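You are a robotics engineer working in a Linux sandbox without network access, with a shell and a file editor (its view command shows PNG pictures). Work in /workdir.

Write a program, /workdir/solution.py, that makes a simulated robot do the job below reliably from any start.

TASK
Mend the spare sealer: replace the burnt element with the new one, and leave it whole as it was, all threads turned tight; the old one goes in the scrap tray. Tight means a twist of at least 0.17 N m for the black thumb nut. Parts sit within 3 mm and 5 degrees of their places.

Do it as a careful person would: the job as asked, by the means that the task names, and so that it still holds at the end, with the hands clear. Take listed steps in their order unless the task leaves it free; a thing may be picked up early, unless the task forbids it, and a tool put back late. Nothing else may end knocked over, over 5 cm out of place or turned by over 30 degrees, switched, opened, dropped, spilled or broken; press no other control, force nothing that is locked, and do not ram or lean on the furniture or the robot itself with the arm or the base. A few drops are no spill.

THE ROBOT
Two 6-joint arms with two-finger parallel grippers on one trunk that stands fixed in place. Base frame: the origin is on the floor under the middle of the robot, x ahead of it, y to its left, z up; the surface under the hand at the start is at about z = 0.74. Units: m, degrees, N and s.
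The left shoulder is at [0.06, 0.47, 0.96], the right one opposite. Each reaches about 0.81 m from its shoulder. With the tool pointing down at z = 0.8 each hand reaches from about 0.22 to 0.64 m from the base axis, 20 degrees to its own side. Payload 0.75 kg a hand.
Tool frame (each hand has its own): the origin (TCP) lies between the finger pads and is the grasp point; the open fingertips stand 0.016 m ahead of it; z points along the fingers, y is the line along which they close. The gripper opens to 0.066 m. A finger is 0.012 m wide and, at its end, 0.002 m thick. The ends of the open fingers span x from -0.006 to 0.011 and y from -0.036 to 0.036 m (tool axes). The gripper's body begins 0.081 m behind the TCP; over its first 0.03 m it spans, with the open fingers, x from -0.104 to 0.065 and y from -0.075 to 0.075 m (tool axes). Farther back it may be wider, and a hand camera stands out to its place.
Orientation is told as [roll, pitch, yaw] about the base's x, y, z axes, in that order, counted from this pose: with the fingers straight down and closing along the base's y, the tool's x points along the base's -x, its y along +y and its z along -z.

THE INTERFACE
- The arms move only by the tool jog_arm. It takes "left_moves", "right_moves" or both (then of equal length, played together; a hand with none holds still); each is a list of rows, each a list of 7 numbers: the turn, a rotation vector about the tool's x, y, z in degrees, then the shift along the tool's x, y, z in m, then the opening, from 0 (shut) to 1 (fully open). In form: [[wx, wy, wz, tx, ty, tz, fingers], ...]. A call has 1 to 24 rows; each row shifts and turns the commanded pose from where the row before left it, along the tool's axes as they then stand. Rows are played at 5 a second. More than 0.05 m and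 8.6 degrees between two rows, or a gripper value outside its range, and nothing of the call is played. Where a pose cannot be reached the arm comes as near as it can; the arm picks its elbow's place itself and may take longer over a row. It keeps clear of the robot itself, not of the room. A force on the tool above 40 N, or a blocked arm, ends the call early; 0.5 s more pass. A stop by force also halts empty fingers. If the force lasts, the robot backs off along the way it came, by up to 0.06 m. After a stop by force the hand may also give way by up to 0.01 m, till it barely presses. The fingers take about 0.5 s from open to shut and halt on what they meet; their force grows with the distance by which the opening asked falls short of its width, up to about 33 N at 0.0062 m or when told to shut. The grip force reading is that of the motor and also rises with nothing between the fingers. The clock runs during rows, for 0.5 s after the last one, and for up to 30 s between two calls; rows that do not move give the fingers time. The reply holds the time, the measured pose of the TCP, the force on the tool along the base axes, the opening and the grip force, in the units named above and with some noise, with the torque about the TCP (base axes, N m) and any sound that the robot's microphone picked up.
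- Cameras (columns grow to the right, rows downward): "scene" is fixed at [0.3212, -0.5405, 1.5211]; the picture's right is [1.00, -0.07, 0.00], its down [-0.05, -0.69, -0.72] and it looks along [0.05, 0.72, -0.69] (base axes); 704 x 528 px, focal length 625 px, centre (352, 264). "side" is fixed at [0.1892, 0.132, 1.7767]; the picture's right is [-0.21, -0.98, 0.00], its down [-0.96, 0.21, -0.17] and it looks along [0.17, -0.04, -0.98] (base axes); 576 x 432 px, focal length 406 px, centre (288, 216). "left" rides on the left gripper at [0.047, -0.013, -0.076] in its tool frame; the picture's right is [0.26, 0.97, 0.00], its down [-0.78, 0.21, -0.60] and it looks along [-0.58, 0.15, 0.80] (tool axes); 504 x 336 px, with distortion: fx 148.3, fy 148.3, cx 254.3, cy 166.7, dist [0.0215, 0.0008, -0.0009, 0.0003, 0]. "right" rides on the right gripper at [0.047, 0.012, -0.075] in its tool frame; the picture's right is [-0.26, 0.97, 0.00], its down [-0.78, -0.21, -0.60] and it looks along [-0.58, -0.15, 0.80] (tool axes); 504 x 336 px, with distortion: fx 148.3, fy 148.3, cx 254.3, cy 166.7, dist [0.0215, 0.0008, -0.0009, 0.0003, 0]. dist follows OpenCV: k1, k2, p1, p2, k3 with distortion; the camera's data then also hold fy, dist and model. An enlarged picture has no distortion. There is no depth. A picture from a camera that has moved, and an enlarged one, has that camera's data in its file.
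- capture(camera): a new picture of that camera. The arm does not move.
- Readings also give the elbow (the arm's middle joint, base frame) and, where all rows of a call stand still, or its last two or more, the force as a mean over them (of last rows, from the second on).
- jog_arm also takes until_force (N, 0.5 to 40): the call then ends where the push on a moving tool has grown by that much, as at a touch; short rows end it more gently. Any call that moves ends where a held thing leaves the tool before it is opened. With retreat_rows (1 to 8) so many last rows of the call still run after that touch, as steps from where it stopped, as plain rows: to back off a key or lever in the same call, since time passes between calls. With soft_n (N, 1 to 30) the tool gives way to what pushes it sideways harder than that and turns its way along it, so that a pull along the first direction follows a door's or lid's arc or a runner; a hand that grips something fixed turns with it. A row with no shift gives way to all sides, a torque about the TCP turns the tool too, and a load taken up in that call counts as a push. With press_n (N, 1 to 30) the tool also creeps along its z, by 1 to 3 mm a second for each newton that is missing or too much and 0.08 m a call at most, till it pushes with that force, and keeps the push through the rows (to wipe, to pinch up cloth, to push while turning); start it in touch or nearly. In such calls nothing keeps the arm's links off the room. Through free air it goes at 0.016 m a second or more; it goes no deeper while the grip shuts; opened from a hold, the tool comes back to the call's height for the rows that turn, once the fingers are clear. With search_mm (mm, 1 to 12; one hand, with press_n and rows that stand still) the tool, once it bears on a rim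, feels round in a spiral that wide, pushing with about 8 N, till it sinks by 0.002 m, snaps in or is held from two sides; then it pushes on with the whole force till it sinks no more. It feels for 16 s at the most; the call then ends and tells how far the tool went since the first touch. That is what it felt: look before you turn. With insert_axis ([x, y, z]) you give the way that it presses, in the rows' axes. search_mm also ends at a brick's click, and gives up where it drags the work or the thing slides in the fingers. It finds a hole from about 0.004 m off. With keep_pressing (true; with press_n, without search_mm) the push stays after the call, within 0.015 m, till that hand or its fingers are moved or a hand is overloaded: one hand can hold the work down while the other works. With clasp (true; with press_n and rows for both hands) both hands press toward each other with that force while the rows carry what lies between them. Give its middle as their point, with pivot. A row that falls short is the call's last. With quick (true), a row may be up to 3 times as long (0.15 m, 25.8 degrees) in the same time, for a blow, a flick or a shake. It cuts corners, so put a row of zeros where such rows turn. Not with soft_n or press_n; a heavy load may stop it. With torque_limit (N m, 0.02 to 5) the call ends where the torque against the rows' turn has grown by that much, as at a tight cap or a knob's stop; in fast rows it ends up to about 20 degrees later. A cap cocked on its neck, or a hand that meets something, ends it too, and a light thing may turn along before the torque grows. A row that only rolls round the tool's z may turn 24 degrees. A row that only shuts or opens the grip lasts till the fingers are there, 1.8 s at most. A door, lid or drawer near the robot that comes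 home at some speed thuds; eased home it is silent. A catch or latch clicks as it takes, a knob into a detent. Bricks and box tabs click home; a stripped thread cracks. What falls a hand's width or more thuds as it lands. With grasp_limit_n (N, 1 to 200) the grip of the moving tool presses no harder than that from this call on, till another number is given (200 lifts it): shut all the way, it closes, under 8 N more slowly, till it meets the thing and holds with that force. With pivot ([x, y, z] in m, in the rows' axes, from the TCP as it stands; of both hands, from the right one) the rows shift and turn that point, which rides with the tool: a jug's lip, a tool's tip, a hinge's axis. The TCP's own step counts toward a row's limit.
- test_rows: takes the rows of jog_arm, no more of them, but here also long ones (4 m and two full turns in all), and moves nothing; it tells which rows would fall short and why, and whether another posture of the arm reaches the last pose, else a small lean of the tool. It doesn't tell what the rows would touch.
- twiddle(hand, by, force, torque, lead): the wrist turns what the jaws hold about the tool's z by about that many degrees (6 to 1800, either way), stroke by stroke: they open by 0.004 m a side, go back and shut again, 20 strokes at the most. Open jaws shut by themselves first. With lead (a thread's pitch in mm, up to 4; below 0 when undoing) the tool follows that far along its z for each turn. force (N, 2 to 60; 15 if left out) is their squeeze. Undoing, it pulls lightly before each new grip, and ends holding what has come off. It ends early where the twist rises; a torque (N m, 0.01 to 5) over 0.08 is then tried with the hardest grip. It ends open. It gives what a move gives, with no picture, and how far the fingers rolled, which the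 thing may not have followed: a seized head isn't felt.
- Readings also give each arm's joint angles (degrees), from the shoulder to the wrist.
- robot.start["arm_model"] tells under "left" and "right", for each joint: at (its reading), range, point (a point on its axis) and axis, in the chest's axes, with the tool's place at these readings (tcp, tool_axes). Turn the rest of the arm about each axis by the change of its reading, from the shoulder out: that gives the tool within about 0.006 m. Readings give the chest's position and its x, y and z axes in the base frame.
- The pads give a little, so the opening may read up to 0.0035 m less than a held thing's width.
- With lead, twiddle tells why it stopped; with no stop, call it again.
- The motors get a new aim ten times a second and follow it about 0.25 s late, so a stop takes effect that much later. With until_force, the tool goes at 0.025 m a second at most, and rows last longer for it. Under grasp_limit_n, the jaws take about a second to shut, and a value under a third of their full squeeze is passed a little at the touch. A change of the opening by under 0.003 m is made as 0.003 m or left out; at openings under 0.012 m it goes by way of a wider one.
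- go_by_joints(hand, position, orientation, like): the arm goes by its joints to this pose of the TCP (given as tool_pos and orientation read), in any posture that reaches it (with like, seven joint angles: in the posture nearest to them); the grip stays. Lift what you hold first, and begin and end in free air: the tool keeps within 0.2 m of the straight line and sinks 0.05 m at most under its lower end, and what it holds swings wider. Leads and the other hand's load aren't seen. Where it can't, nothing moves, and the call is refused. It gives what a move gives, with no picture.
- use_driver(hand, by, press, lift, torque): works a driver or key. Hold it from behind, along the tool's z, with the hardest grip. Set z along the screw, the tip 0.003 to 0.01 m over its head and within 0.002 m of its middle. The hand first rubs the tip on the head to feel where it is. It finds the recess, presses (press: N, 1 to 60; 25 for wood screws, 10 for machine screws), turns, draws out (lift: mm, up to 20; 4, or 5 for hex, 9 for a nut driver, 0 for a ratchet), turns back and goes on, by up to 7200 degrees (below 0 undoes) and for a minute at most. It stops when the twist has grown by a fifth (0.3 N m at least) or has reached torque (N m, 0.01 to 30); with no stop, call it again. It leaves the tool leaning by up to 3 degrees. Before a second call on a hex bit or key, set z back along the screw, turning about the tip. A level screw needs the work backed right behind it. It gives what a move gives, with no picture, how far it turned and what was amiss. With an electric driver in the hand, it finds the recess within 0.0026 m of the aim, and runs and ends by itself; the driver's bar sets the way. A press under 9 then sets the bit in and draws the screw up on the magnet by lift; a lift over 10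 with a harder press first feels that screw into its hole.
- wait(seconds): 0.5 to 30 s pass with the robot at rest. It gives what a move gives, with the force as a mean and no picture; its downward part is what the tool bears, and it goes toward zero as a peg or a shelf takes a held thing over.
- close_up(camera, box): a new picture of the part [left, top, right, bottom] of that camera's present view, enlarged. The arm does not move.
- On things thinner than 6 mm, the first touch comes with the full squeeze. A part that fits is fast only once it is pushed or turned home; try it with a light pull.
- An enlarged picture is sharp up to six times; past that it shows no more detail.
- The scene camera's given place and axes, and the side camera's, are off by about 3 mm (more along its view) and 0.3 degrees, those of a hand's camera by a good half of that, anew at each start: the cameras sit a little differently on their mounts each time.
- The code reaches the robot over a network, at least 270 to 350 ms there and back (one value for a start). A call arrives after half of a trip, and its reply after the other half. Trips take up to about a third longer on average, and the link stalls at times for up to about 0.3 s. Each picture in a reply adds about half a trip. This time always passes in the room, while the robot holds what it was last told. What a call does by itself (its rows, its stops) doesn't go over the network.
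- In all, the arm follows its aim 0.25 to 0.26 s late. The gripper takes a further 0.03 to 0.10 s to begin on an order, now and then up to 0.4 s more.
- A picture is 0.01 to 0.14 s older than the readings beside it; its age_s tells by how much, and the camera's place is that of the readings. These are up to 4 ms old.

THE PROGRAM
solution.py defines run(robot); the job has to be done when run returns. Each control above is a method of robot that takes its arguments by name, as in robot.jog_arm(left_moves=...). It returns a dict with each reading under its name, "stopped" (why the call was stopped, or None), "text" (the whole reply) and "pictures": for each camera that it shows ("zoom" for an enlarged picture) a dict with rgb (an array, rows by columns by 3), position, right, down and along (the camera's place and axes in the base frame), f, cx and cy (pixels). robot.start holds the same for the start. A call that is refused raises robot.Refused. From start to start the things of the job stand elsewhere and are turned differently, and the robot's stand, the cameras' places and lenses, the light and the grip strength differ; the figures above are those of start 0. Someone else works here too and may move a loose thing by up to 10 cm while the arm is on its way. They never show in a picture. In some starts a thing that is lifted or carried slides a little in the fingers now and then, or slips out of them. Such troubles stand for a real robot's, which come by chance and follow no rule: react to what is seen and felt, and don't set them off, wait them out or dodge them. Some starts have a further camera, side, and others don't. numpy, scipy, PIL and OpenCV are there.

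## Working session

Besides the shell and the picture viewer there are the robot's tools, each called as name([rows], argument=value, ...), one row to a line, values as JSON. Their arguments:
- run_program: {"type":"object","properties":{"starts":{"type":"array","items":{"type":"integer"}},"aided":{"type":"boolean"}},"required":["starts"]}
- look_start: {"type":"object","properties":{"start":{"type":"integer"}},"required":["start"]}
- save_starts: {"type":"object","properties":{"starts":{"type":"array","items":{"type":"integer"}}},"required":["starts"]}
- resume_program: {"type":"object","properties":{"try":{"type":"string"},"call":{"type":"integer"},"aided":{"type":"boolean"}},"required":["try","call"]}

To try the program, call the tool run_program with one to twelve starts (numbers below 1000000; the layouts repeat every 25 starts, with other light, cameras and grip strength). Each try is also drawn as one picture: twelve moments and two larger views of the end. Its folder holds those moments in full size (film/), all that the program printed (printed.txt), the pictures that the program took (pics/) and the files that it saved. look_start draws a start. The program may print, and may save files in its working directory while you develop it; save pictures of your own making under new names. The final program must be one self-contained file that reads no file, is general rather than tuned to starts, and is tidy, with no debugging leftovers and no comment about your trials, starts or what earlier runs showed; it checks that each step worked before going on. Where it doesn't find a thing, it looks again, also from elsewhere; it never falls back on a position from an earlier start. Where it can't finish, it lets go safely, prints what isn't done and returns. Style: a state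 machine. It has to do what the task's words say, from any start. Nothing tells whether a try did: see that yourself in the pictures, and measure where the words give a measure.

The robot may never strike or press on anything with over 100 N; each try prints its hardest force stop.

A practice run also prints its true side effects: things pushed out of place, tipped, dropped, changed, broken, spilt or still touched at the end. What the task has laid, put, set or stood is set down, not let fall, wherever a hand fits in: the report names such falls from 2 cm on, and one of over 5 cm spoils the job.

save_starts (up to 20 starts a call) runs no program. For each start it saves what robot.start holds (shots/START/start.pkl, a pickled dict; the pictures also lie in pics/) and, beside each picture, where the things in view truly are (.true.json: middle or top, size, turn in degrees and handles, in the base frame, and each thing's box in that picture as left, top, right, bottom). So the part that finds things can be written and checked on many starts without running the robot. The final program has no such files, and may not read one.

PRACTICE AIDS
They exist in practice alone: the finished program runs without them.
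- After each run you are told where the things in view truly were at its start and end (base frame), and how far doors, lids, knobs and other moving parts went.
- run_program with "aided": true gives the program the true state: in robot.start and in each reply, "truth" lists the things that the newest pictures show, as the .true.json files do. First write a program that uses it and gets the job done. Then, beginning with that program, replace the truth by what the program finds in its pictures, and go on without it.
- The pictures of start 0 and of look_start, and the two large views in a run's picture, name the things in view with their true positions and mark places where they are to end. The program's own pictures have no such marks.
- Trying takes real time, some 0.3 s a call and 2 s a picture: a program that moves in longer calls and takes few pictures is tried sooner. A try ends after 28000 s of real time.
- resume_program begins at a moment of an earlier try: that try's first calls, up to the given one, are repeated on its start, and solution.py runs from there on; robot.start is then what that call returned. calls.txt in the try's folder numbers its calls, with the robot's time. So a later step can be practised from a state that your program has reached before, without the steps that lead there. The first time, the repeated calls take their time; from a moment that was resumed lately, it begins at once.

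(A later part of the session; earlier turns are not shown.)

```bash
cd /workdir && wc -l src/* && cat src/a_head.py src/b_vision.py
```

```text
  101 src/a_head.py
  202 src/b_vision.py
  136 src/c_shapes.py
  254 src/d_arm.py
  266 src/e_scene.py
  234 src/f_room.py
  343 src/g_job.py
 1536 total
"""Mend the spare sealer: nuts off, cover off, change the element, cover on, nuts tight."""
import copy

import cv2
import numpy as np
from scipy.spatial.transform import Rotation

MM, DEG = 0.001, np.pi / 180
EX, EY, EZ = np.eye(3)
TABLE = 0.74
HANDS = ("left", "right")


class Trouble(Exception):
    """A step did not work; the state machine decides what to do about it."""


# ---------------------------------------------------------------- rigid motions

def unit(v):
    v = np.asarray(v, float)
    return v / (np.linalg.norm(v, axis=-1, keepdims=True) + 1e-12)


def turn(w):
    return cv2.Rodrigues(np.asarray(w, float))[0]


def frame(R=np.eye(3), p=(0, 0, 0)):
    T = np.eye(4)
    T[:3, :3], T[:3, 3] = R, p
    return T


def shift(x=0.0, y=0.0, z=0.0):
    return frame(p=(x, y, z))


def spin(w, about=(0, 0, 0)):
    R = turn(w)
    return frame(R, about - R @ about)


def twist(x):
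    return frame(turn(x[3:]), x[:3])


def untwist(T):
    return np.r_[T[:3, 3], Rotation.from_matrix(T[:3, :3]).as_rotvec()]


def flat(x, y, yaw, z=TABLE):
    return frame(turn(EZ * yaw), (x, y, z))


def inv(T):
    return frame(T[:3, :3].T, -T[:3, :3].T @ T[:3, 3])


def apply(T, P):
    return np.asarray(P) @ T[:3, :3].T + T[:3, 3]


def heading(T):
    return np.arctan2(T[1, 0], T[0, 0])


def tilt(T):
    return np.arccos(np.clip(T[2, 2], -1, 1))


def unrolled(T):
    """The same pose with its y axis level."""
    y = unit(np.cross(EZ, T[:3, 0]))
    return frame(np.c_[T[:3, 0], y, np.cross(T[:3, 0], y)], T[:3, 3])


def gap(A, B):
    return np.linalg.norm(A[:3, 3] - B[:3, 3])


def between(A, B, step, angle):
    """Poses on the straight way from A to B, B included."""
    d = untwist(inv(A) @ B)
    n = int(np.ceil(max(np.linalg.norm(d[:3]) / step, np.linalg.norm(d[3:]) / angle, 1)))
    return [A @ twist(d * (i + 1) / n) for i in range(n)]


def wire(box, pitch=8):
    """Points along the edges of a box (mm), in metres."""
    lo, hi = np.array(box, float)
    axes = [np.linspace(a, b, int((b - a) / pitch) + 2) for a, b in zip(lo, hi)]
    P = np.stack(np.meshgrid(*axes), -1).reshape(-1, 3)
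    return P[((P == lo) | (P == hi)).sum(1) >= 2] * MM


def pointing_down(p, yaw, lean=0.0, grip=(0, 0, 0)):
    """Tool pose with its point grip at p, its x toward yaw and the wrist leant toward that side."""
    R = turn(EZ * yaw) @ turn(EY * lean) @ np.diag([1.0, -1, -1])
    return frame(R, p - R @ grip)


# ---------------------------------------------------------------- pictures

LUM, WARM, SAT, GOLD = np.eye(4)
VIVID, COOL, ANY = LUM + 0.5 * SAT, 0.13 * LUM - 0.4 * WARM, np.zeros(4)
WHITE, ORANGE, RED, WOOD, BLUE, BLACK = range(6)
HUES = np.array([(0.1, 0.08), (0.85, 0.5), (1.05, 0.06), (0.66, 0.4), (-0.52, -0.2)])


def sample(image, uv):
    uv = uv.astype(np.float32)
    return cv2.remap(image, uv[..., 0], uv[..., 1], cv2.INTER_LINEAR, borderMode=cv2.BORDER_REPLICATE)


class View:
    """One undistorted picture, with the maps that edges and colours are read from."""

    def __init__(self, pic):
        self.rgb = np.asarray(pic["rgb"])
        self.f, self.c = pic["f"], np.array([pic["cx"], pic["cy"]]) - 0.5
        axes = np.array([pic["right"], pic["down"], pic["along"]]).T
        self.pose = frame(Rotation.from_matrix(axes).as_matrix(), pic["position"])
        self.size = np.array(self.rgb.shape[1::-1])
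        self.smooth = cv2.GaussianBlur(self.rgb.astype(np.float32), (0, 0), 0.7)
        r, g, b = cv2.split(np.log(self.smooth + 12))
        self.maps = cv2.merge([(r + g + b) / 3, r - b, np.hypot(r - b, 1.15 * (g - (r + b) / 2)), g - b])
        self.clear = np.ones(self.rgb.shape[:2], np.uint8)

    def pixels(self, P):
        return P[..., :2] / np.maximum(P[..., 2:], MM) * self.f + self.c

    def hide(self, P, margin=2):
        """Leave out what the convex hull of these points (camera frame) covers."""
        hull = cv2.convexHull(np.clip(self.pixels(P), -2e4, 2e4).round().astype(np.int32))
        cv2.fillConvexPoly(self.clear, hull, 0)
        cv2.polylines(self.clear, [hull], True, 0, 2 * margin)

    def sees(self, uv, margin=2):
        inside = ((uv > margin) & (uv < self.size - 1 - margin)).all(-1)
        i = np.clip(uv, 0, self.size - 1).astype(int)
        return inside & (self.clear[i[..., 1], i[..., 0]] > 0)

    def colours(self, P):
        """For world points (rows by columns): how much each colour shows there, from -1 to 1; 0 if unseen."""
        P = apply(inv(self.pose), P)
        uv = self.pixels(P)
        m = sample(self.maps, uv)
        light = np.clip((m[..., 0] - np.percentile(self.maps[::4, ::4, 0], 85) + 1.0) / 0.3, 0, 1)
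        off = np.hypot(m[..., 1, None] - HUES[:, 0], 1.5 * (m[..., 3, None] - HUES[:, 1]))
        score = np.clip((0.45 - off) / 0.2, 0, 1)
        black = score[..., WHITE] * (1 - light)
        score[..., WHITE] *= light
        return np.dstack([(2 * score - 1) * (1 - black)[..., None], 2 * black - 1]) * (self.sees(uv) & (P[..., 2] > 0.02))[..., None]


def spots(xs, ys, z, colour, weight=1.0):
    """Rows of: point, the colour that it has (weight above 0) or has not, weight."""
    return np.array([(x * MM, y * MM, z * MM, colour, weight) for x in xs for y in ys])


def surround(box, colour, eye, margin, weight):
    """Spots round a box (mm) that lack its colour as seen from eye; weight is that of all together."""
    lo, hi = np.array(box, float)
    out = np.array([margin, margin, 0])
    xs, ys = [np.linspace(lo[k] - margin, hi[k] + margin, int((hi[k] - lo[k]) / 20) + 3) for k in (0, 1)]
    S = np.vstack([spots(*pair, z, colour) for z in (lo[2], hi[2]) for pair in ((xs[1:-1], ys[[0, -1]]), (xs[[0, -1]], ys[1:-1]))])
    S = unhidden(S, eye, [(lo - out / 2, hi + out / 2)], np.inf)
    S[:, 4] = -weight / len(S)
    return S


def locate(view, pattern, centre, span, yaws, base, step, count=3):
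    """The level poses at height base near centre at which a colour pattern suits the view best, as (score up to 1, pose)."""
    pad, n = int(0.21 / step), int(span / step)
    x, y = np.meshgrid(*[c + step * np.arange(-n - pad, n + pad + 1) for c in centre], indexing="ij")
    layers, scores = {}, []
    for yaw in yaws:
        T = flat(*centre, yaw, base)
        S = pattern(apply(inv(T), view.pose[:3, 3]))
        total = np.zeros((2 * n + 1, 2 * n + 1), np.float32)
        for (i, j), (z, colour, w) in zip((S[:, :3] @ T[:2, :3].T / step).round().astype(int) + pad, S[:, 2:]):
            if z not in layers:
                layers[z] = view.colours(np.dstack([x, y, 0 * x + base + z])).transpose(2, 0, 1).copy()
            total += w * layers[z][int(colour), i:i + 2 * n + 1, j:j + 2 * n + 1]
        scores.append(cv2.GaussianBlur(total, (0, 0), 0.7) / np.abs(S[:, 4]).sum())
    scores, found, apart = np.array(scores), [], int(12 * MM / step)
    for _ in range(count):
        k, i, j = np.unravel_index(scores.argmax(), scores.shape)
        found.append((float(scores[k, i, j]), flat(x[i + pad, 0], y[0, j + pad], yaws[k], base)))
        scores[:, max(0, i - apart):i + apart + 1, max(0, j - apart):j + apart + 1] = -1
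    return found


def edge(P, tangent, out, rise, weight=1.0):
    """Rows of: point, tangent, outward direction, the map that rises outward, weight."""
    parts = ((tangent, 3), (out, 3), (rise, 4), (weight, 1))
    return np.hstack([P] + [np.broadcast_to(v, (len(P), k)) for v, k in parts])


def line(a, b, out, rise, n, weight=1.0):
    a, b = np.array(a, float) * MM, np.array(b, float) * MM
    return edge(a + ((np.arange(n) + 0.5) / n)[:, None] * (b - a), unit(b - a), out, rise, weight)


def arc(centre, r, rise, n, mid=0.0, half=np.pi, weight=1.0):
    a = mid + half * ((np.arange(n) + 0.5) * 2 / n - 1)
    out = np.c_[np.cos(a), np.sin(a), 0 * a]
    return edge((np.array(centre) + r * out) * MM, np.cross(EZ, out), out, rise, weight)


def outline(box, r, eye, rise, pitch):
    """The silhouette of a box with edges rounded by r (mm), as seen from eye."""
    ends, rows = np.array(box, float) + [[r], [-r]], []
    for k, axis in enumerate(np.eye(3)):
        i, j = (k + 1) % 3, (k + 2) % 3
        for si, sj, s in np.ndindex(2, 2, 2):
            a = ends[0].copy()
            a[i], a[j] = ends[si, i], ends[sj, j]
            d = (eye / MM - a) * (1 - axis)
            sine = min(1.0, r / np.linalg.norm(d))
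            n = (2 * s - 1) * np.cross(axis, unit(d)) * np.sqrt(1 - sine ** 2) + unit(d) * sine
            if n[i] * (si - 0.5) >= 0 and n[j] * (sj - 0.5) >= 0:
                length = ends[1, k] - ends[0, k]
                rows.append(line(a + r * n, a + r * n + axis * length, n, rise, max(2, round(length / pitch))))
    return np.vstack(rows)


def unhidden(rows, eye, boxes, depth=1.0):
    """The rows whose sight lines from eye, followed to depth times their length, meet none of the boxes (mm)."""
    d = rows[:, :3] - eye + 1e-9
    for lo, hi in np.array(boxes) * MM:
        t0, t1 = (lo - eye) / d, (hi - eye) / d
        near, far = np.minimum(t0, t1).max(1), np.maximum(t0, t1).min(1)
        keep = ~((near < far) & (near < depth) & (far > 0))
        rows, d = rows[keep], d[keep]
    return rows


def match(view, T, E, reach, floor=0.09):
    """Seek each model edge within reach pixels along its normal: edges in view, places, normals, found."""
    P = apply(T, E[:, :3])
    uv = view.pixels(P)
    seen = (P[:, 2] > 0.02) & view.sees(uv)
    E, P, uv = E[seen], P[seen], uv[seen]
    if not len(E):
        return E, uv, uv, np.zeros(0, bool)
    t = unit(view.pixels(P + 1e-4 * E[:, 3:6] @ T[:3, :3].T) - uv)
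    n = np.c_[t[:, 1], -t[:, 0]]
    n *= np.sign((n * (view.pixels(P + 1e-4 * E[:, 6:9] @ T[:3, :3].T) - uv)).sum(1) + 1e-12)[:, None]
    s, i = np.arange(-reach - 2, reach + 3), np.arange(len(E))

    def profile(image, centre, s):
        at = centre[:, None] + s[None, :, None] * n[:, None]
        level = sum(sample(image, at + k * t[:, None]) for k in (-2, 0, 2)) / 3
        return (level[:, 2:] - level[:, :-2]) * view.sees(at[:, 1:-1], 0)[..., None]

    change, rise = profile(view.maps, uv, s), E[:, None, 9:13]
    slope = np.where(rise.any(-1), (change * rise).sum(-1), 0.7 * np.linalg.norm(change, axis=-1))
    mid, s = slope[:, 1:-1], s[2:-2]
    peaks = np.where((mid >= slope[:, :-2]) & (mid >= slope[:, 2:]), mid, 0)
    k = (peaks * (1 - 0.5 * (s / reach) ** 2)).argmax(1)
    uv, found = uv + s[k, None] * n, peaks[i, k] > floor
    change = profile(view.smooth, uv, np.arange(-3, 4))
    slope = (change * change[:, 2:3]).sum(-1)
    k = slope[:, 1:-1].argmax(1)
    a, b, c = slope[i, k], slope[i, k + 1], slope[i, k + 2]
    off = k - 1 + np.clip(0.5 * (c - a) / np.maximum(2 * b - a - c, 1e-6), -0.5, 0.5)
    return E, uv + off[:, None] * n, n, found


class Fit:
    """The pose of an edge model in views of one camera place, from a guess T with covariance prior."""

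    def __init__(self, views, T, model, prior, reach=8):
        self.T, self.cov, self.step = T, prior, np.zeros(6)
        weight = np.linalg.inv(prior)
        for wide in [r for r in (20, 13, 8, 5, 3) if r <= reach] + [2, 2]:
            E = model(inv(self.T)[:3, 3])
            found = [(v, max(2, round(wide * np.sqrt(v.f / 200)))) for v in views]
            found = [(v, r) + match(v, self.T, E, r) for v, r in found]
            for _ in range(4):
                A, g, self.hits, self.seen = weight.copy(), weight @ self.step, 0.0, 0.0
                for v, r, e, uv, n, ok in found:
                    self.seen += e[:, 13].sum()
                    e, uv, n = e[ok], uv[ok], n[ok]
                    P = apply(self.T, e[:, :3])
                    miss = ((v.pixels(P) - uv) * n).sum(1)
                    d = v.f / P[:, 2:] * np.c_[n, -(n * P[:, :2]).sum(1) / P[:, 2]] @ self.T[:3, :3]
                    J = np.c_[d, np.cross(e[:, :3], d)]
                    w = e[:, 13] / (1 + (miss / (0.4 * r)) ** 2) ** 2 / (0.4 * r) ** 2
                    A, g = A + J.T @ (J * w[:, None]), g + J.T @ (w * miss)
                    self.hits += e[np.abs(miss) < 1.0, 13].sum()
                self.cov = np.linalg.inv(A)
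                self.T = self.T @ twist(-self.cov @ g)
                self.step = untwist(inv(T) @ self.T)
        self.share = self.hits / max(self.seen, 1.0)


def spread(x, y, z, roll, pitch, yaw):
    """A pose covariance from standard deviations in mm and degrees."""
    return np.diag(np.array([x * MM, y * MM, z * MM, roll * DEG, pitch * DEG, yaw * DEG]) ** 2)
```

```bash
cd /workdir && cat src/c_shapes.py src/d_arm.py
```

```text
# ---------------------------------------------------------------- shapes, in mm
# The sealer's frame lies on the table midway between the studs, x toward its free end, y away from the robot.
# Every other thing has its frame in the middle of its underside, x along its length.

STUD_X, STUD_TOP, THREAD = 100, 78, 4.8
BODY = ((-175.1, -36, 4.6), (124.9, 36, 48))
CHEEKS = ((-176, -26, 48), (-142, 26, 113))
PRESS_ARM = ((-300, -18, 100), (-140, 18, 360))
LABELS = ((-35.2, 64.6, 12.8, 38.8), (-146, -115.8, 13.8, 35.7))
NUT = ((-12, -12, 0), (12, 12, 14))
COVER = ((-109, -10, 0), (109, 10, 9))
ELEMENT = ((-109, -7, 0), (109, 7, 5))
REST = ((-70, -60, 0), (70, 60, 16))
RAILS = (((-65.3, -60, 0), (-55, 60, 16)), ((55, -60, 0), (65.3, 60, 16)))
TRAY = ((-135, -37.5, 0), (135, 37.5, 26))
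NUT_SEAT, COVER_SEAT, ELEMENT_SEAT = 66.5, 57.5, 60
OPENING = 66


def body_pattern(eye):
    top = np.vstack([spots(range(-130, 121, 25), (-29, 29), 47, WHITE), spots((119,), (-24, 24), 47, WHITE, 3)])
    end = unhidden(np.vstack([spots((137,), (-24, -8, 8, 24), z, WHITE, -1.5) for z in (0, 47)]), eye, [BODY], np.inf)
    return np.vstack([unhidden(top, eye, [((-112, -10, 48), (112, 10, 67))]), end, surround(BODY, WHITE, eye, 12, 24)])


def rest_pattern(eye):
    return np.vstack([spots((-45, -15, 15, 45), (-20, 0, 20, 52), 5, WOOD), spots((-60, 60), (-55, -20, 0, 20, 55), 16, WOOD),
                      surround(REST, WOOD, eye, 9, 26)])


def tray_pattern(eye):
    return np.vstack([spots(np.linspace(-127, 127, 9), (-30, 0, 30), 26, RED), surround(TRAY, RED, eye, 9, 27)])


def strip_pattern(box, colour, plates):
    """plates: whether the metal ends show the strip's colour (1) or not (-1)."""
    def pattern(eye):
        top = box[1][2]
        return np.vstack([spots(range(-60, 61, 20), (-4, 4), top, colour), spots((-85, 85), (-4, 4), top, colour, 2),
                          spots((-96, 96), (-4, 4), top, colour, 2 * plates), surround(box, colour, eye, 7, 24)])
    return pattern


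def nut_pattern(eye):
    return np.vstack([spots((-6, 6), (-6, 6), 14, BLACK), spots((-8, 8), (0,), 14, BLACK), spots((0,), (-8, 8), 14, BLACK),
                      surround(NUT, BLACK, eye, 6, 8)])


def body_edges(eye):
    E = [outline(BODY, 5.2, eye, SAT, 5)]
    y = BODY[0][1]
    if eye[1] < (y - 10) * MM:
        for x0, x1, z0, z1 in LABELS:
            E += [line((x0, y, z0), (x1, y, z0), -EZ, LUM, 8), line((x0, y, z1), (x1, y, z1), EZ, LUM, 8),
                  line((x0, y, z0), (x0, y, z1), -EX, LUM, 5), line((x1, y, z0), (x1, y, z1), EX, LUM, 5)]
    return unhidden(np.vstack(E), eye, [((-110, -10, 48), (110, 10, 67))])


def stud_edges(eye):
    """The stud's frame lies on the table under it."""
    side = np.cross(EZ, unit(eye * (1, 1, 0)))
    E = [line(s * 2.52 * side + 68 * EZ, s * 2.52 * side + 75.5 * EZ, s * side, ANY, 6) for s in (-1, 1)]
    return np.vstack(E + [arc((0, 0, STUD_TOP), 1.6, ANY, 4, np.arctan2(-eye[1], -eye[0]), 0.9)])


def nut_edges(eye):
    away = np.arctan2(-eye[1], -eye[0])
    half = np.pi - np.arccos(min(1.0, 11.4 * MM / np.hypot(*eye[:2])))
    return np.vstack([arc((0, 0, 14), 3.9, -GOLD, 16), arc((0, 0, 13.7), 11.6, ANY, 16, away, half, 0.5)])


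def strip_edges(eye, top, half, lines, joint, weight):
    """A strip: lines (y, z, map, weight) along its middle part, and the metal plates at its ends, whose joints have this weight."""
    E = [line((-85, y, z), (85, y, z), np.sign(y) * EY, rise, 34, w) for y, z, rise, w in lines]
    for e in (-1, 1):
        E += [line((e * x, -half, top), (e * x, half, top), e * EX, rise, 8, w) for x, rise, w in ((90.9, joint, weight), (109.1, ANY, 1))]
        E += [line((e * 91, y, z), (e * 109, y, z), np.sign(y) * EY, ANY, 6) for y, z in flanks(eye, top, half)]
    return np.vstack(E)


def flanks(eye, top, half):
    """y and z of the two long edges that bound a strip as seen from eye."""
    return [(side * half, top * (side * eye[1] < half * MM)) for side in (-1, 1)]


def cover_edges(eye):
    return strip_edges(eye, 9, 9.85, [(y, 9, -WARM, 1) for y in (-9.62, 9.62)], -WARM, 3)


def element_edges(weight):
    def edges(eye):
        lines = [(y, z, ANY, 1) for y, z in flanks(eye, 5, 6.9)] + [(y, 5, WARM + LUM, 0.4) for y in (-2, 2)]
        return strip_edges(eye, 5, 7, lines, GOLD, weight)
    return edges


def rest_edges(eye):
    boxes = (((-70, -60, 0), (70, 60, 5)),) + RAILS
    E = np.vstack([outline(box, 0.3, eye, COOL, 6) for box in boxes])
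    return unhidden(E, eye, np.array(boxes) + [[0.7], [-0.7]], np.inf)


def tray_edges(eye):
    return outline(TRAY, 4, eye, COOL, 8)


def placed(model, T):
    """An edge model, put at the pose T of another frame."""
    def edges(eye):
        E = model(apply(inv(T), eye)).copy()
        E[:, :9] = (E[:, :9].reshape(-1, 3) @ T[:3, :3].T).reshape(-1, 9)
        E[:, :3] += T[:3, 3]
        return E
    return edges


def finger_edges(width):
    """The outline of the fingers' ends, in the tool frame."""
    E = []
    for s in (-1, 1):
        y = s * (width / 2 - 0.1)
        a, b, c = np.array([(8.9, y + s * 1.7, 15.5), (8.9, y, 15.5), (-1.1, y, 15.4)])
        front, rear = np.array([(0.161, s * 0.543, -1), (-0.369, s * 0.104, -1)])
        E += [line(a + front, a + 16 * front, EX, VIVID, 12), line(b - EX, c + EX, EZ, VIVID, 10),
              line(c + rear, c + 16 * rear, -EX, VIVID, 12)]
    return np.vstack(E)


def finger_corners(width, side):
    """Corners of one finger's hull, in the tool frame."""
    P = np.array([(8.9, 0, 15.5), (8.9, 1.8, 15.5), (-1.1, 0, 15.5), (-1.1, 1.8, 15.5), (13, 17, -12), (20, 26, -38),
                  (25, 26, -48), (23, 6, -52), (-23, 6.5, -44), (-26, 9, -52), (-26, 24, -52), (24, 26, -68),
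                  (20, 9, -68), (-20, 10, -68), (-20, 24, -68)], float)
    return (P + (0, width / 2, 0)) * (MM, side * MM, MM)


# ---------------------------------------------------------------- the arms

def read_pose(position, angles):
    return frame(Rotation.from_euler("xyz", angles, degrees=True).as_matrix() * (-1, 1, -1), position)


class Chain:
    """The six joints of one arm; angles in radians."""

    SAG = np.array([0, 1.54, 1.42, 5.0, 3.5, 0]) * DEG
    PLAY = np.array([0.23, 0.12, 0.19, 0.11, 0.11, 0.29]) * DEG
    DRAG = np.array([0, 0.79, 0.68, 0, 0, 0]) * DEG

    def __init__(self, start, hand):
        model = start["arm_model"][hand]
        self.used = [i for i, a in enumerate(model["axis"]) if np.linalg.norm(a) > 0.5]
        chest = frame(np.array(start["chest axes"]).T, start["chest position"])
        self.at = np.array(model["at"])[self.used] * DEG
        self.range = np.array(model["range"])[self.used] * DEG
        self.points = apply(chest, np.array(model["point"])[self.used])
        self.axes = unit(np.array(model["axis"])[self.used] @ chest[:3, :3].T)
        self.tool = chest @ frame(Rotation.from_matrix(np.array(model["tool_axes"]).T).as_matrix(), model["tcp"])
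        self.shoulder = self.points[1]

    def links(self, q):
        T, axes, points = np.eye(4), [], []
        for axis, point, angle in zip(self.axes, self.points, q - self.at):
            axes.append(T[:3, :3] @ axis)
            points.append(apply(T, point))
            T = T @ spin(axis * angle, point)
        return T @ self.tool, np.array(axes), np.array(points)

    def pose(self, q):
        return self.links(q)[0]

    def trail(self, q):
        """By how much each joint sags under gravity, and the play that friction gives it to either side."""
        T, axes, points = self.links(q)
        masses = ((0.5, 1, (points[1] + points[2]) / 2), (0.7, 3, (points[2] + points[4]) / 2), (1.0, 5, apply(T, -0.11 * EZ)))
        load = sum(m * np.cross(axes, at - points)[:, 2] * (np.arange(6) <= last) for m, last, at in masses)
        return self.SAG * load, self.PLAY + self.DRAG * np.abs(load)

    def solve(self, goal, q):
        """Joint angles near q for this pose, and whether they reach it."""
        for _ in range(30):
            T, axes, points = self.links(q)
            miss = np.r_[goal[:3, 3] - T[:3, 3], cv2.Rodrigues(goal[:3, :3] @ T[:3, :3].T)[0].ravel()]
            if np.abs(miss).max() < 2e-5:
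                return q, True
            J = np.vstack([np.cross(axes, T[:3, 3] - points).T, axes.T])
            d = np.linalg.solve(J.T @ J + 1e-6 * np.eye(6), J.T @ miss)
            q = q + d * min(1.0, 0.6 / np.abs(d).max())
        return q, False

    def posture(self, goal):
        """Joint angles for this pose with the elbow up, and the degrees to spare at the tightest joint (below 0: none)."""
        wrist = apply(goal, -0.2 * EZ) - self.shoulder
        beyond = (np.linalg.norm(wrist) - 0.61) / MM
        if beyond > 0:
            return None, -10 - beyond / 5
        toward = np.arctan2(wrist[1], wrist[0])
        roll = (heading(goal) - toward) % (2 * np.pi) - np.pi
        up = np.sign(self.axes[0, 2])
        q, solved = self.solve(goal, np.array([up * toward, 0.5, 1.2, 0, 1.3, -up * roll]))
        spare = min(*(q - self.range[:, 0]), *(self.range[:, 1] - q), (q[2] - 18 * DEG) / 2, q[4] - 7 * DEG)
        return (q, spare / DEG) if solved else (None, -10)


class Arm:
    """One arm. Poses are true ones: the readings corrected by what the hand's camera has shown.

    Friction lets each joint trail its command, so the command is led by that play in the joint's direction.
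    """

    def __init__(self, link, hand):
        self.link, self.hand, self.side = link, hand, 1 if hand == "left" else -1
        self.chain = Chain(link.state, hand)
        self.error = np.zeros(12)
        self.told_mount = inv(self.chain.tool) @ View(link.robot.start["pictures"][hand]).pose
        self.mount = self.told_mount
        self.home = pointing_down(np.array([0.26, 0.44 * self.side, 1.0]), np.pi)
        self.opening, self.load = self.width, None
        self.aim, self.way, self.bias = self.joints, np.zeros(6), np.zeros(6)
        self.command = self.order()

    def anchor(self):
        """Rows are relative, so give the arm one absolute command: to stay where it is."""
        self.aim, self.way = self.joints, np.zeros(6)
        T = self.order()
        position = T[:3, 3].round(4)
        angles = Rotation.from_matrix(T[:3, :3] * (-1, 1, -1)).as_euler("xyz", degrees=True).round(1)
        self.link.call("go_by_joints", hand=self.hand, position=position.tolist(), orientation=angles.tolist(),
                       like=self.reading("joint angles").tolist())
        self.command = read_pose(position, angles)

    def order(self):
        """The command that holds the joints at their aim."""
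        sag, play = self.chain.trail(self.aim)
        T = self.chain.pose(self.aim + sag + self.way * play)
        return frame(turn(self.bias[3:]) @ T[:3, :3], T[:3, 3] + self.bias[:3])

    def reading(self, name):
        return np.array(self.link.state[f"{self.hand}_{name}"])

    @property
    def width(self):
        return float(self.reading("grip_width")) / MM

    @property
    def joints(self):
        T = read_pose(self.reading("tool_pos"), self.reading("orientation"))
        return self.chain.solve(T, self.reading("joint angles")[self.chain.used] * DEG)[0]

    def pose_at(self, q, error=None):
        error = self.error if error is None else error
        return self.chain.pose(q + error[:6]) @ twist(error[6:])

    @property
    def pose(self):
        return self.pose_at(self.joints)

    def posture(self, T):
        """Joint angles for this true pose, or None, and the degrees to spare."""
        q, spare = self.chain.posture(T @ inv(twist(self.error[6:])))
        return q - self.error[:6] if spare > 0 else None, spare

    def joints_for(self, poses):
        path, q = [], self.aim + self.error[:6]
        for T in poses:
            q, solved = self.chain.solve(T @ inv(twist(self.error[6:])), q)
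            if not solved:
                raise Trouble(f"the {self.hand} hand cannot reach there")
            path.append(q - self.error[:6])
        return path

    def row(self, q, opening):
        self.way = np.clip(self.way + 8 * (q - self.aim) / self.chain.trail(q)[1], -1, 1)
        self.aim, self.opening = q, opening
        d = untwist(inv(self.command) @ self.order())
        w, t = (d[3:] / DEG).round(2), d[:3].round(4)
        self.command = self.command @ twist(np.r_[t, w * DEG])
        return [*w.tolist(), *t.tolist(), float(np.clip(opening / OPENING, 0, 1))]

    def play_rows(self, steps, **options):
        """Play (joints, opening in mm) steps; returns why the robot stopped early, if it did."""
        for i in range(0, len(steps), 24):
            rows = [self.row(q, opening) for q, opening in steps[i:i + 24]]
            reply = self.link.call("jog_arm", **{self.hand + "_moves": rows}, **options)
            if reply["stopped"] or "out of reach" in reply["text"]:
                self.anchor()
                return reply["stopped"] or "out of reach"
        return None

    def sweep(self, postures, pace=30):
        """Joint angles that run evenly through these postures, pace mm a row at the most."""
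        path = []
        for a, b in zip(postures, postures[1:]):
            poses = [self.chain.pose(a + (b - a) * s) for s in np.linspace(0, 1, 5)]
            d = np.array([untwist(inv(A) @ B) for A, B in zip(poses, poses[1:])])
            n = int(4 * max(np.linalg.norm(d[:, :3], axis=1).max() / (pace * MM), np.linalg.norm(d[:, 3:], axis=1).max() / (6.5 * DEG))) + 1
            path += [a + (b - a) * (i + 1) / n for i in range(n)]
        return path

    def learn(self):
        """After a move through free air: go on from where the joints are, and put what they missed by down to bias."""
        q = self.joints
        T, axes, points = self.chain.links(q)
        short, play = self.aim - q, self.chain.trail(q)[1]
        way = np.where(np.abs(self.way) == 1, self.way, np.clip(self.way + short / play, -1, 1))
        rest = short - (way - self.way) * play
        self.bias += 0.2 * np.r_[rest @ np.cross(axes, T[:3, 3] - points), rest @ axes]
        self.aim, self.way = q, way

    def follow(self, path, opening=None, hold=1, free=True, **options):
        """Go through these joint angles; False if a torque limit among the options cut that short."""
        opening = self.opening if opening is None else opening
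        stopped = self.play_rows([(q, opening) for q in path + path[-1:] * hold], **options)
        if stopped and not ("torque_limit" in options and ("torque" in stopped or "twist" in stopped)):
            raise Trouble(f"the {self.hand} hand was {stopped}")
        if free:
            self.learn()
        return not stopped

    def move(self, *goals, pace=10, **how):
        """Straight lines through the goals, pace mm a row."""
        poses = [self.pose_at(self.aim)]
        for T in goals:
            poses += between(poses[-1], T, pace * MM, 6.5 * DEG)
        return self.follow(self.joints_for(poses[1:]), **how)

    def grip(self, opening):
        self.play_rows([(self.aim, opening)] * 2)

    def settle(self, T, points=((0, 0, 0.012),), within=1.0, tries=5):
        """Correct until these points of the tool lie within so many mm of where T puts them (height counts half)."""
        for n in range(tries + 1):
            miss = np.linalg.norm((apply(self.pose, points) - apply(T, points)) * (1, 1, 0.5), axis=1).max() / MM
            if miss < within * (1 + 0.15 * n) or n == tries:
                return miss
            self.move(T, pace=5)

    def look(self, points=()):
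        """The hand camera's whole view, then a close-up of each of these points that it shows."""
        whole = np.array([504.0, 336])
        views = [self.view(np.r_[0, 0, whole])]
        for point in points:
            P = apply(inv(views[0].pose), point)
            centre, size = views[0].pixels(P), whole / np.clip(32 * P[2], 1.5, 6)
            if views[0].sees(centre + np.array([(0, 0), (-6, 0), (6, 0), (0, -6), (0, 6)])).any():
                corner = np.clip(centre - size / 2, 0, whole - size)
                views.append(self.view(np.r_[corner, corner + size]))
        return views

    def view(self, box):
        view = self.link.picture(self.hand, box)
        view.joints = self.chain.solve(view.pose @ inv(self.told_mount), self.joints)[0]
        view.pose = self.pose_at(view.joints) @ self.mount
        for side in (-1, 1):
            view.hide(apply(inv(self.mount), finger_corners(self.width, side)))
        return view

    def fit_mount(self):
        """Find the camera's true place on the hand from the outline of the fingertips."""
        T, cov = inv(self.told_mount), spread(2.5, 2.5, 2.5, 0.02, 0.02, 0.02)
        for opening in (20, OPENING):
            self.grip(opening)
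            self.link.call("wait", seconds=0.5)
            view = self.link.picture(self.hand, (189, 110, 315, 194))
            fit = Fit([view], T, lambda eye: finger_edges(self.width), cov, reach=13)
            if fit.share < 0.6:
                return False
            T, cov = fit.T, fit.cov
        self.mount = inv(T)
        return True


class Link:
    """The robot and its latest readings."""

    def __init__(self, robot):
        self.robot, self.state = robot, dict(robot.start)
        self.fixed = {name: pic["rgb"].shape[1::-1] for name, pic in robot.start["pictures"].items() if name not in HANDS}

    def call(self, control, **arguments):
        try:
            reply = getattr(self.robot, control)(**arguments)
        except self.robot.Refused as why:
            raise Trouble(f"{control} was refused: {why}")
        self.state.update(reply)
        return reply

    def picture(self, camera, box):
        return View(self.call("close_up", camera=camera, box=[float(v) for v in box])["pictures"]["zoom"])
```

```bash
cd /workdir && cat src/e_scene.py
```

```text
# ---------------------------------------------------------------- what is where

class Bearings:
    """A Kalman filter on both arms' errors (joint offsets, and a drifting rest at the tool) and the sealer's place."""

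    DRIFT = np.diag(spread(1.2, 1.2, 1.2, 0.3, 0.3, 0.3))
    LOOSE = np.array([15 * MM, 15 * MM, 4 * DEG]) ** 2

    def __init__(self, arms, sealer):
        self.arms, self.sealer, self.seen_at = arms, sealer, {}
        self.x = np.zeros(27)
        self.P = np.diag(np.r_[np.tile(np.r_[np.full(6, (2.5 * DEG) ** 2), self.DRIFT], 2), self.LOOSE])

    def doubt(self, mm, degrees):
        """The sealer may have shifted by about this much."""
        self.P[24:, 24:] += np.diag([mm * MM, mm * MM, degrees * DEG]) ** 2

    def begin(self, T):
        self.x[24:] = T[0, 3], T[1, 3], heading(T)
        self.sealer.local = flat(*self.x[24:])

    def expect(self, arm, q, x):
        """The sealer's pose in the camera, and how it changes with the state."""
        k = 12 * self.arms.index(arm)
        def pose(x):
            return inv(arm.pose_at(q, x[k:k + 12]) @ arm.mount) @ flat(*x[24:])
        T, H = pose(x), np.zeros((6, 27))
        for i in [*range(k, k + 12), 24, 25, 26]:
            H[:, i] = untwist(inv(T) @ pose(x + 1e-4 * np.eye(27)[i])) / 1e-4
        return T, H

    def sight(self, arm, views, model, guess=None):
        """Fit the sealer in these views of a hand's camera and learn from it; False if it is not there."""
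        self.doubt(0.3, 0.1)
        q, k = views[0].joints, 12 * self.arms.index(arm)
        keep = np.ones(27)
        keep[k + 6:k + 12] = 0.95 * np.exp(-np.linalg.norm(q - self.seen_at.get(arm.hand, q)) / (40 * DEG))
        x, P = self.x * keep, self.P * np.outer(keep, keep)
        P[k + 6:k + 12, k + 6:k + 12] += np.diag(self.DRIFT * (1 - keep[k + 6] ** 2))
        T, H = self.expect(arm, q, x)
        prior = 4 * H @ P @ H.T + spread(2, 2, 1, 0.3, 0.3, 0.5)
        if guess is None:
            fit = Fit(views, T, model, prior)
        else:
            fit = Fit(views, inv(views[0].pose) @ guess, model, prior, reach=13)
        if not (fit.share > 0.55 and fit.hits > 30 or fit.share > 0.75 and fit.hits > 12 and guess is None):
            return False
        best = x
        for _ in range(3):
            T, H = self.expect(arm, q, best)
            gain = P @ H.T @ np.linalg.inv(H @ P @ H.T + 2 * fit.cov + spread(0.1, 0.1, 0.1, 0.05, 0.03, 0.03))
            best = x + gain @ (untwist(inv(T) @ fit.T) + H @ (best - x))
        self.x, self.P, self.seen_at[arm.hand] = best, P - gain @ H @ P, q
        self.sealer.local = flat(*best[24:])
        for i, each in enumerate(self.arms):
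            each.error = best[12 * i:12 * i + 12]
        for view in views:
            view.pose = arm.pose_at(q) @ arm.mount
        return True


class Thing:
    """How a thing looks and where it is believed to be: local is its pose on its holder (a hand, another thing or none)."""

    def __init__(self, name, box, edges, pattern, marks=(), seat=None):
        self.name, self.box, self.edges, self.pattern, self.seat = name, np.array(box, float), edges, pattern, seat
        self.marks = np.reshape(marks, (-1, 3)) * MM
        self.wire, self.corners, self.is_nut = wire(box), wire(box, 999), box is NUT
        self.holder, self.local, self.seen = None, seat, False

    @property
    def pose(self):
        return self.local if self.holder is None else self.holder.pose @ self.local

    def put(self, T, holder=None):
        self.holder, self.local = holder, T if holder is None else inv(holder.pose) @ T

    def covers(self, P, margin=0.0):
        """Whether all these points lie over its footprint, widened by margin mm."""
        P = apply(inv(self.pose), P)[..., :2] / MM
        return bool(((P > self.box[0, :2] - margin) & (P < self.box[1, :2] + margin)).all())


def around(T, x, y):
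    """A pose and its eight neighbours at x and y mm."""
    return [T @ shift(i * x * MM, j * y * MM) for i in (0, 1, -1) for j in (0, 1, -1)]


def masked(views, things):
    """Copies of the views that leave these things out."""
    views = [copy.copy(view) for view in views]
    for view in views:
        view.clear = view.clear.copy()
        for thing in things:
            P = apply(inv(view.pose) @ thing.pose, thing.wire)
            if (P[:, 2] > 0.02).any():
                view.hide(P[P[:, 2] > 0.02])
    return views


class Scene:
    """The things of the job, kept up to date from the cameras."""

    STANDING = spread(6, 6, 0.5, 0.2, 0.2, 3)
    LYING = spread(5, 5, 3, 1, 1.5, 3)
    ASTRAY = spread(10, 10, 10, 2, 5, 3)
    HELD = spread(3, 2, 3, 1.5, 3, 1.5)

    def __init__(self, link, arms):
        def strip(name, box, edges, colour, plates, seat):
            holes = [(end * STUD_X, 0, box[1][2]) for end in (-1, 1)]
            return Thing(name, box, edges, strip_pattern(box, colour, plates), holes, shift(z=seat * MM))

        self.link = link
        self.sealer = Thing("sealer", BODY, self.sealer_edges, self.sealer_pattern)
        self.rest = Thing("strip rest", REST, rest_edges, rest_pattern)
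        self.tray = Thing("scrap tray", TRAY, tray_edges, tray_pattern)
        self.cover = strip("cover", COVER, cover_edges, ORANGE, -1, COVER_SEAT)
        self.burnt = strip("burnt element", ELEMENT, element_edges(1), WOOD, 1, ELEMENT_SEAT)
        self.new = strip("new element", ELEMENT, element_edges(3), WHITE, -1, ELEMENT_SEAT)
        self.nuts = [Thing(name, NUT, nut_edges, nut_pattern, (0, 0, 14), shift(x * MM, 0, NUT_SEAT * MM))
                     for name, x in (("front nut", STUD_X), ("rear nut", -STUD_X))]
        self.parts = [self.cover, self.burnt, self.new, *self.nuts]
        for part in (self.cover, self.burnt, *self.nuts):
            part.holder = self.sealer
        self.bearings = Bearings(arms, self.sealer)

    def mounted(self, part):
        return part.holder is self.sealer

    def loose(self, but=None):
        """The parts that lie about."""
        return [part for part in self.parts if part is not but and part.holder in (None, self.rest, self.tray)]

    def misfit(self, part):
        """How far (mm) the part's holes are from their studs at the most: sideways, and above its seat."""
        holes = apply(inv(self.sealer.pose) @ part.pose, part.marks)
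        d = (holes[np.argsort(holes[:, 0])] - apply(part.seat, part.marks)) / MM
        return np.hypot(d[:, 0], d[:, 1]).max(), d[:, 2].max()

    def floor(self, point):
        """The height of what lies under this point."""
        return TABLE + MM * max([0] + [z for thing, z in ((self.sealer, 48), (self.rest, 5), (self.tray, 4)) if thing.covers(point, 10)])

    def level(self, part, holder):
        """The height (mm) at which a part comes to lie when it is put on this holder."""
        if holder is self.sealer:
            return part.seat[2, 3] / MM + THREAD * part.is_nut
        return 4 if holder is self.tray else 5 if part.is_nut else 16

    def lodge(self, part):
        """Tell from a part's pose what holds it."""
        aside, high = self.misfit(part)
        holders = ((self.sealer, aside < 3 and high < 2 + part.is_nut * (THREAD + 2)),
                   (self.rest, self.rest.covers(part.pose[:3, 3]) and part.pose[2, 3] < TABLE + 21 * MM),
                   (self.tray, self.tray.covers(apply(part.pose, part.corners)) and part.pose[2, 3] < TABLE + 14 * MM))
        part.put(part.pose, next((holder for holder, holds in holders if holds), None))

    def sealer_pattern(self, eye):
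        S = [body_pattern(eye)] + [spots(nut.seat[0, 3] / MM + np.array([-7, 7]), (-4, 4), 81, BLACK) for nut in self.nuts if self.mounted(nut)]
        return np.vstack(S + [spots(range(-75, 76, 25), (-5, 5), 66.5, ORANGE)] * self.mounted(self.cover))

    def sealer_edges(self, eye, without=None):
        """The body with whatever shows on top of it at present."""
        top = [strip for strip in (self.cover, self.burnt, self.new) if self.mounted(strip)][:1]
        E = np.vstack([body_edges(eye)] + [placed(strip.edges, strip.local)(eye) for strip in top if strip is not without])
        for nut in self.nuts:
            x = nut.seat[0, 3]
            if not self.mounted(nut):
                E = np.vstack([E, placed(stud_edges, shift(x))(eye)])
                continue
            T = shift(x, 0, nut.local[2, 3])
            E = np.vstack([unhidden(E, eye, [nut.box + T[:3, 3] / MM])] + [placed(nut_edges, T)(eye)] * (nut is not without))
        return unhidden(E, eye, [CHEEKS, PRESS_ARM])

    def fit(self, thing, views, guesses, prior, least=0.55):
        """The thing's pose near one of the guesses if these views show at least that share of its edges there, else None."""
        if thing.is_nut:
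            prior = prior * np.diag([1, 1, 1, 1, 1, 1e-4])
        best, sharp = None, False
        for guess in guesses:
            fit = Fit(views, inv(views[0].pose) @ guess, thing.edges, prior)
            if best is None or fit.hits * fit.share > best.hits * best.share:
                best = fit
            sharp = (np.diag(best.cov)[:2] < 0.3 * np.diag(prior)[:2]).all() and best.hits > 12
            if sharp and best.share > 0.87:
                break
        thing.seen = sharp and best.share > least
        return views[0].pose @ best.T if thing.seen else None

    def fit_load(self, arm, views):
        """The load may have slid or swivelled between the fingers."""
        slides = [shift(x * MM, 0, z * MM) @ spin(angle * DEG * EY, np.array([4, 0, 6]) * MM)
                  for x, angle in ((0, 0), (0, 4), (0, -4), (6, 0), (-6, 0), (0, 10), (0, -10)) for z in (0, 5)]
        T = self.fit(arm.load, views, [arm.pose @ slide @ arm.load.local for slide in slides], self.HELD)
        if T is not None:
            arm.load.put(T, arm)

    def fit_part(self, part, views, least):
        T = self.fit(part, views, around(part.pose, 5 if part.is_nut else 9, 5), self.LYING, least)
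        if T is not None:
            part.put(flat(*T[:2, 3], heading(part.pose), T[2, 3]) if part.is_nut else unrolled(T), part.holder)

    def fit_stand(self, stand, views, guesses=None):
        """Follow the rest or the tray by whatever shows of its outline; from guesses, enough must show to fix it."""
        views = masked(views, self.loose() + [self.sealer])
        if guesses:
            T = self.fit(stand, views, guesses, self.STANDING, 0.68)
        else:
            fit = Fit(views, inv(views[0].pose) @ stand.pose, stand.edges, self.STANDING / 4, reach=5)
            stand.seen = fit.share > 0.5
            T = views[0].pose @ fit.T if fit.share > 0.75 and fit.hits > 20 else None
        if T is not None:
            stand.put(flat(*T[:2, 3], heading(T)))

    def watch(self, arm, thing, least=0.55):
        """Look from where the hand is, and learn the places of its load, the standing things and the thing; False if that is not there."""
        views = arm.look([P for each in (thing, arm.load) if each for P in apply(each.pose, each.marks)])
        if arm.load:
            self.fit_load(arm, views)
            views = masked(views, [arm.load])
        self.sealer.seen = self.bearings.sight(arm, views, lambda eye: self.sealer_edges(eye, thing))
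        for stand in (self.rest, self.tray):
            self.fit_stand(stand, views[:1])
        if self.mounted(thing) and not self.sealer.seen:
            return False
        if thing in self.parts:
            self.fit_part(thing, views, 0.4 if thing.is_nut and self.mounted(thing) else least)
        return thing.seen

    def fixed_views(self):
        return [self.link.picture(camera, (0, 0) + size) for camera, size in self.link.fixed.items()]

    def candidates(self, thing, views, near, span, turns):
        """Poses within span (m) and turns (degrees) of near that have the thing's colours, the best first."""
        if thing.is_nut:
            views, turns = masked(views, [nut for nut in self.nuts if nut is not thing]), 0
        yaws = heading(near) + np.arange(-turns, turns + 1, 2) * DEG
        heights, step = ((2, 16, 32, 50), 3) if thing in self.parts else ((0,), 4)
        found = [each for view in views for z in heights
                 for each in locate(view, thing.pattern, near[:2, 3], span, yaws, TABLE + z * MM, step * MM)]
        return [T for score, T in sorted(found, key=lambda each: -each[0]) if score > 0.25]

    def search(self, arm, thing, near):
        """Seek a thing in the hand camera's whole view; True if it was found."""
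        views = masked(arm.look(), [arm.load] if arm.load else [])
        if thing is not self.sealer:
            self.bearings.sight(arm, views, self.sealer.edges)
        guesses = self.candidates(thing, views, near, 0.13, 30)
        if thing is self.sealer:
            return any(self.bearings.sight(arm, views, thing.edges, T) for T in guesses)
        if thing not in self.parts:
            self.fit_stand(thing, views, around(guesses[0] if guesses else near, 6, 6))
            return thing.seen
        seat, before = self.sealer.pose @ shift(z=thing.is_nut * THREAD * MM) @ thing.seat, thing.pose
        guesses = ([seat] if gap(seat, before) < 60 * MM else []) + guesses[:8]
        best = self.fit(thing, views, guesses, self.ASTRAY)
        for T in ([] if best is None else [best]) + guesses[:3]:
            thing.put(T)
            if self.watch(arm, thing, 0.68):
                self.lodge(thing)
                return True
        thing.put(before)
        return False
```

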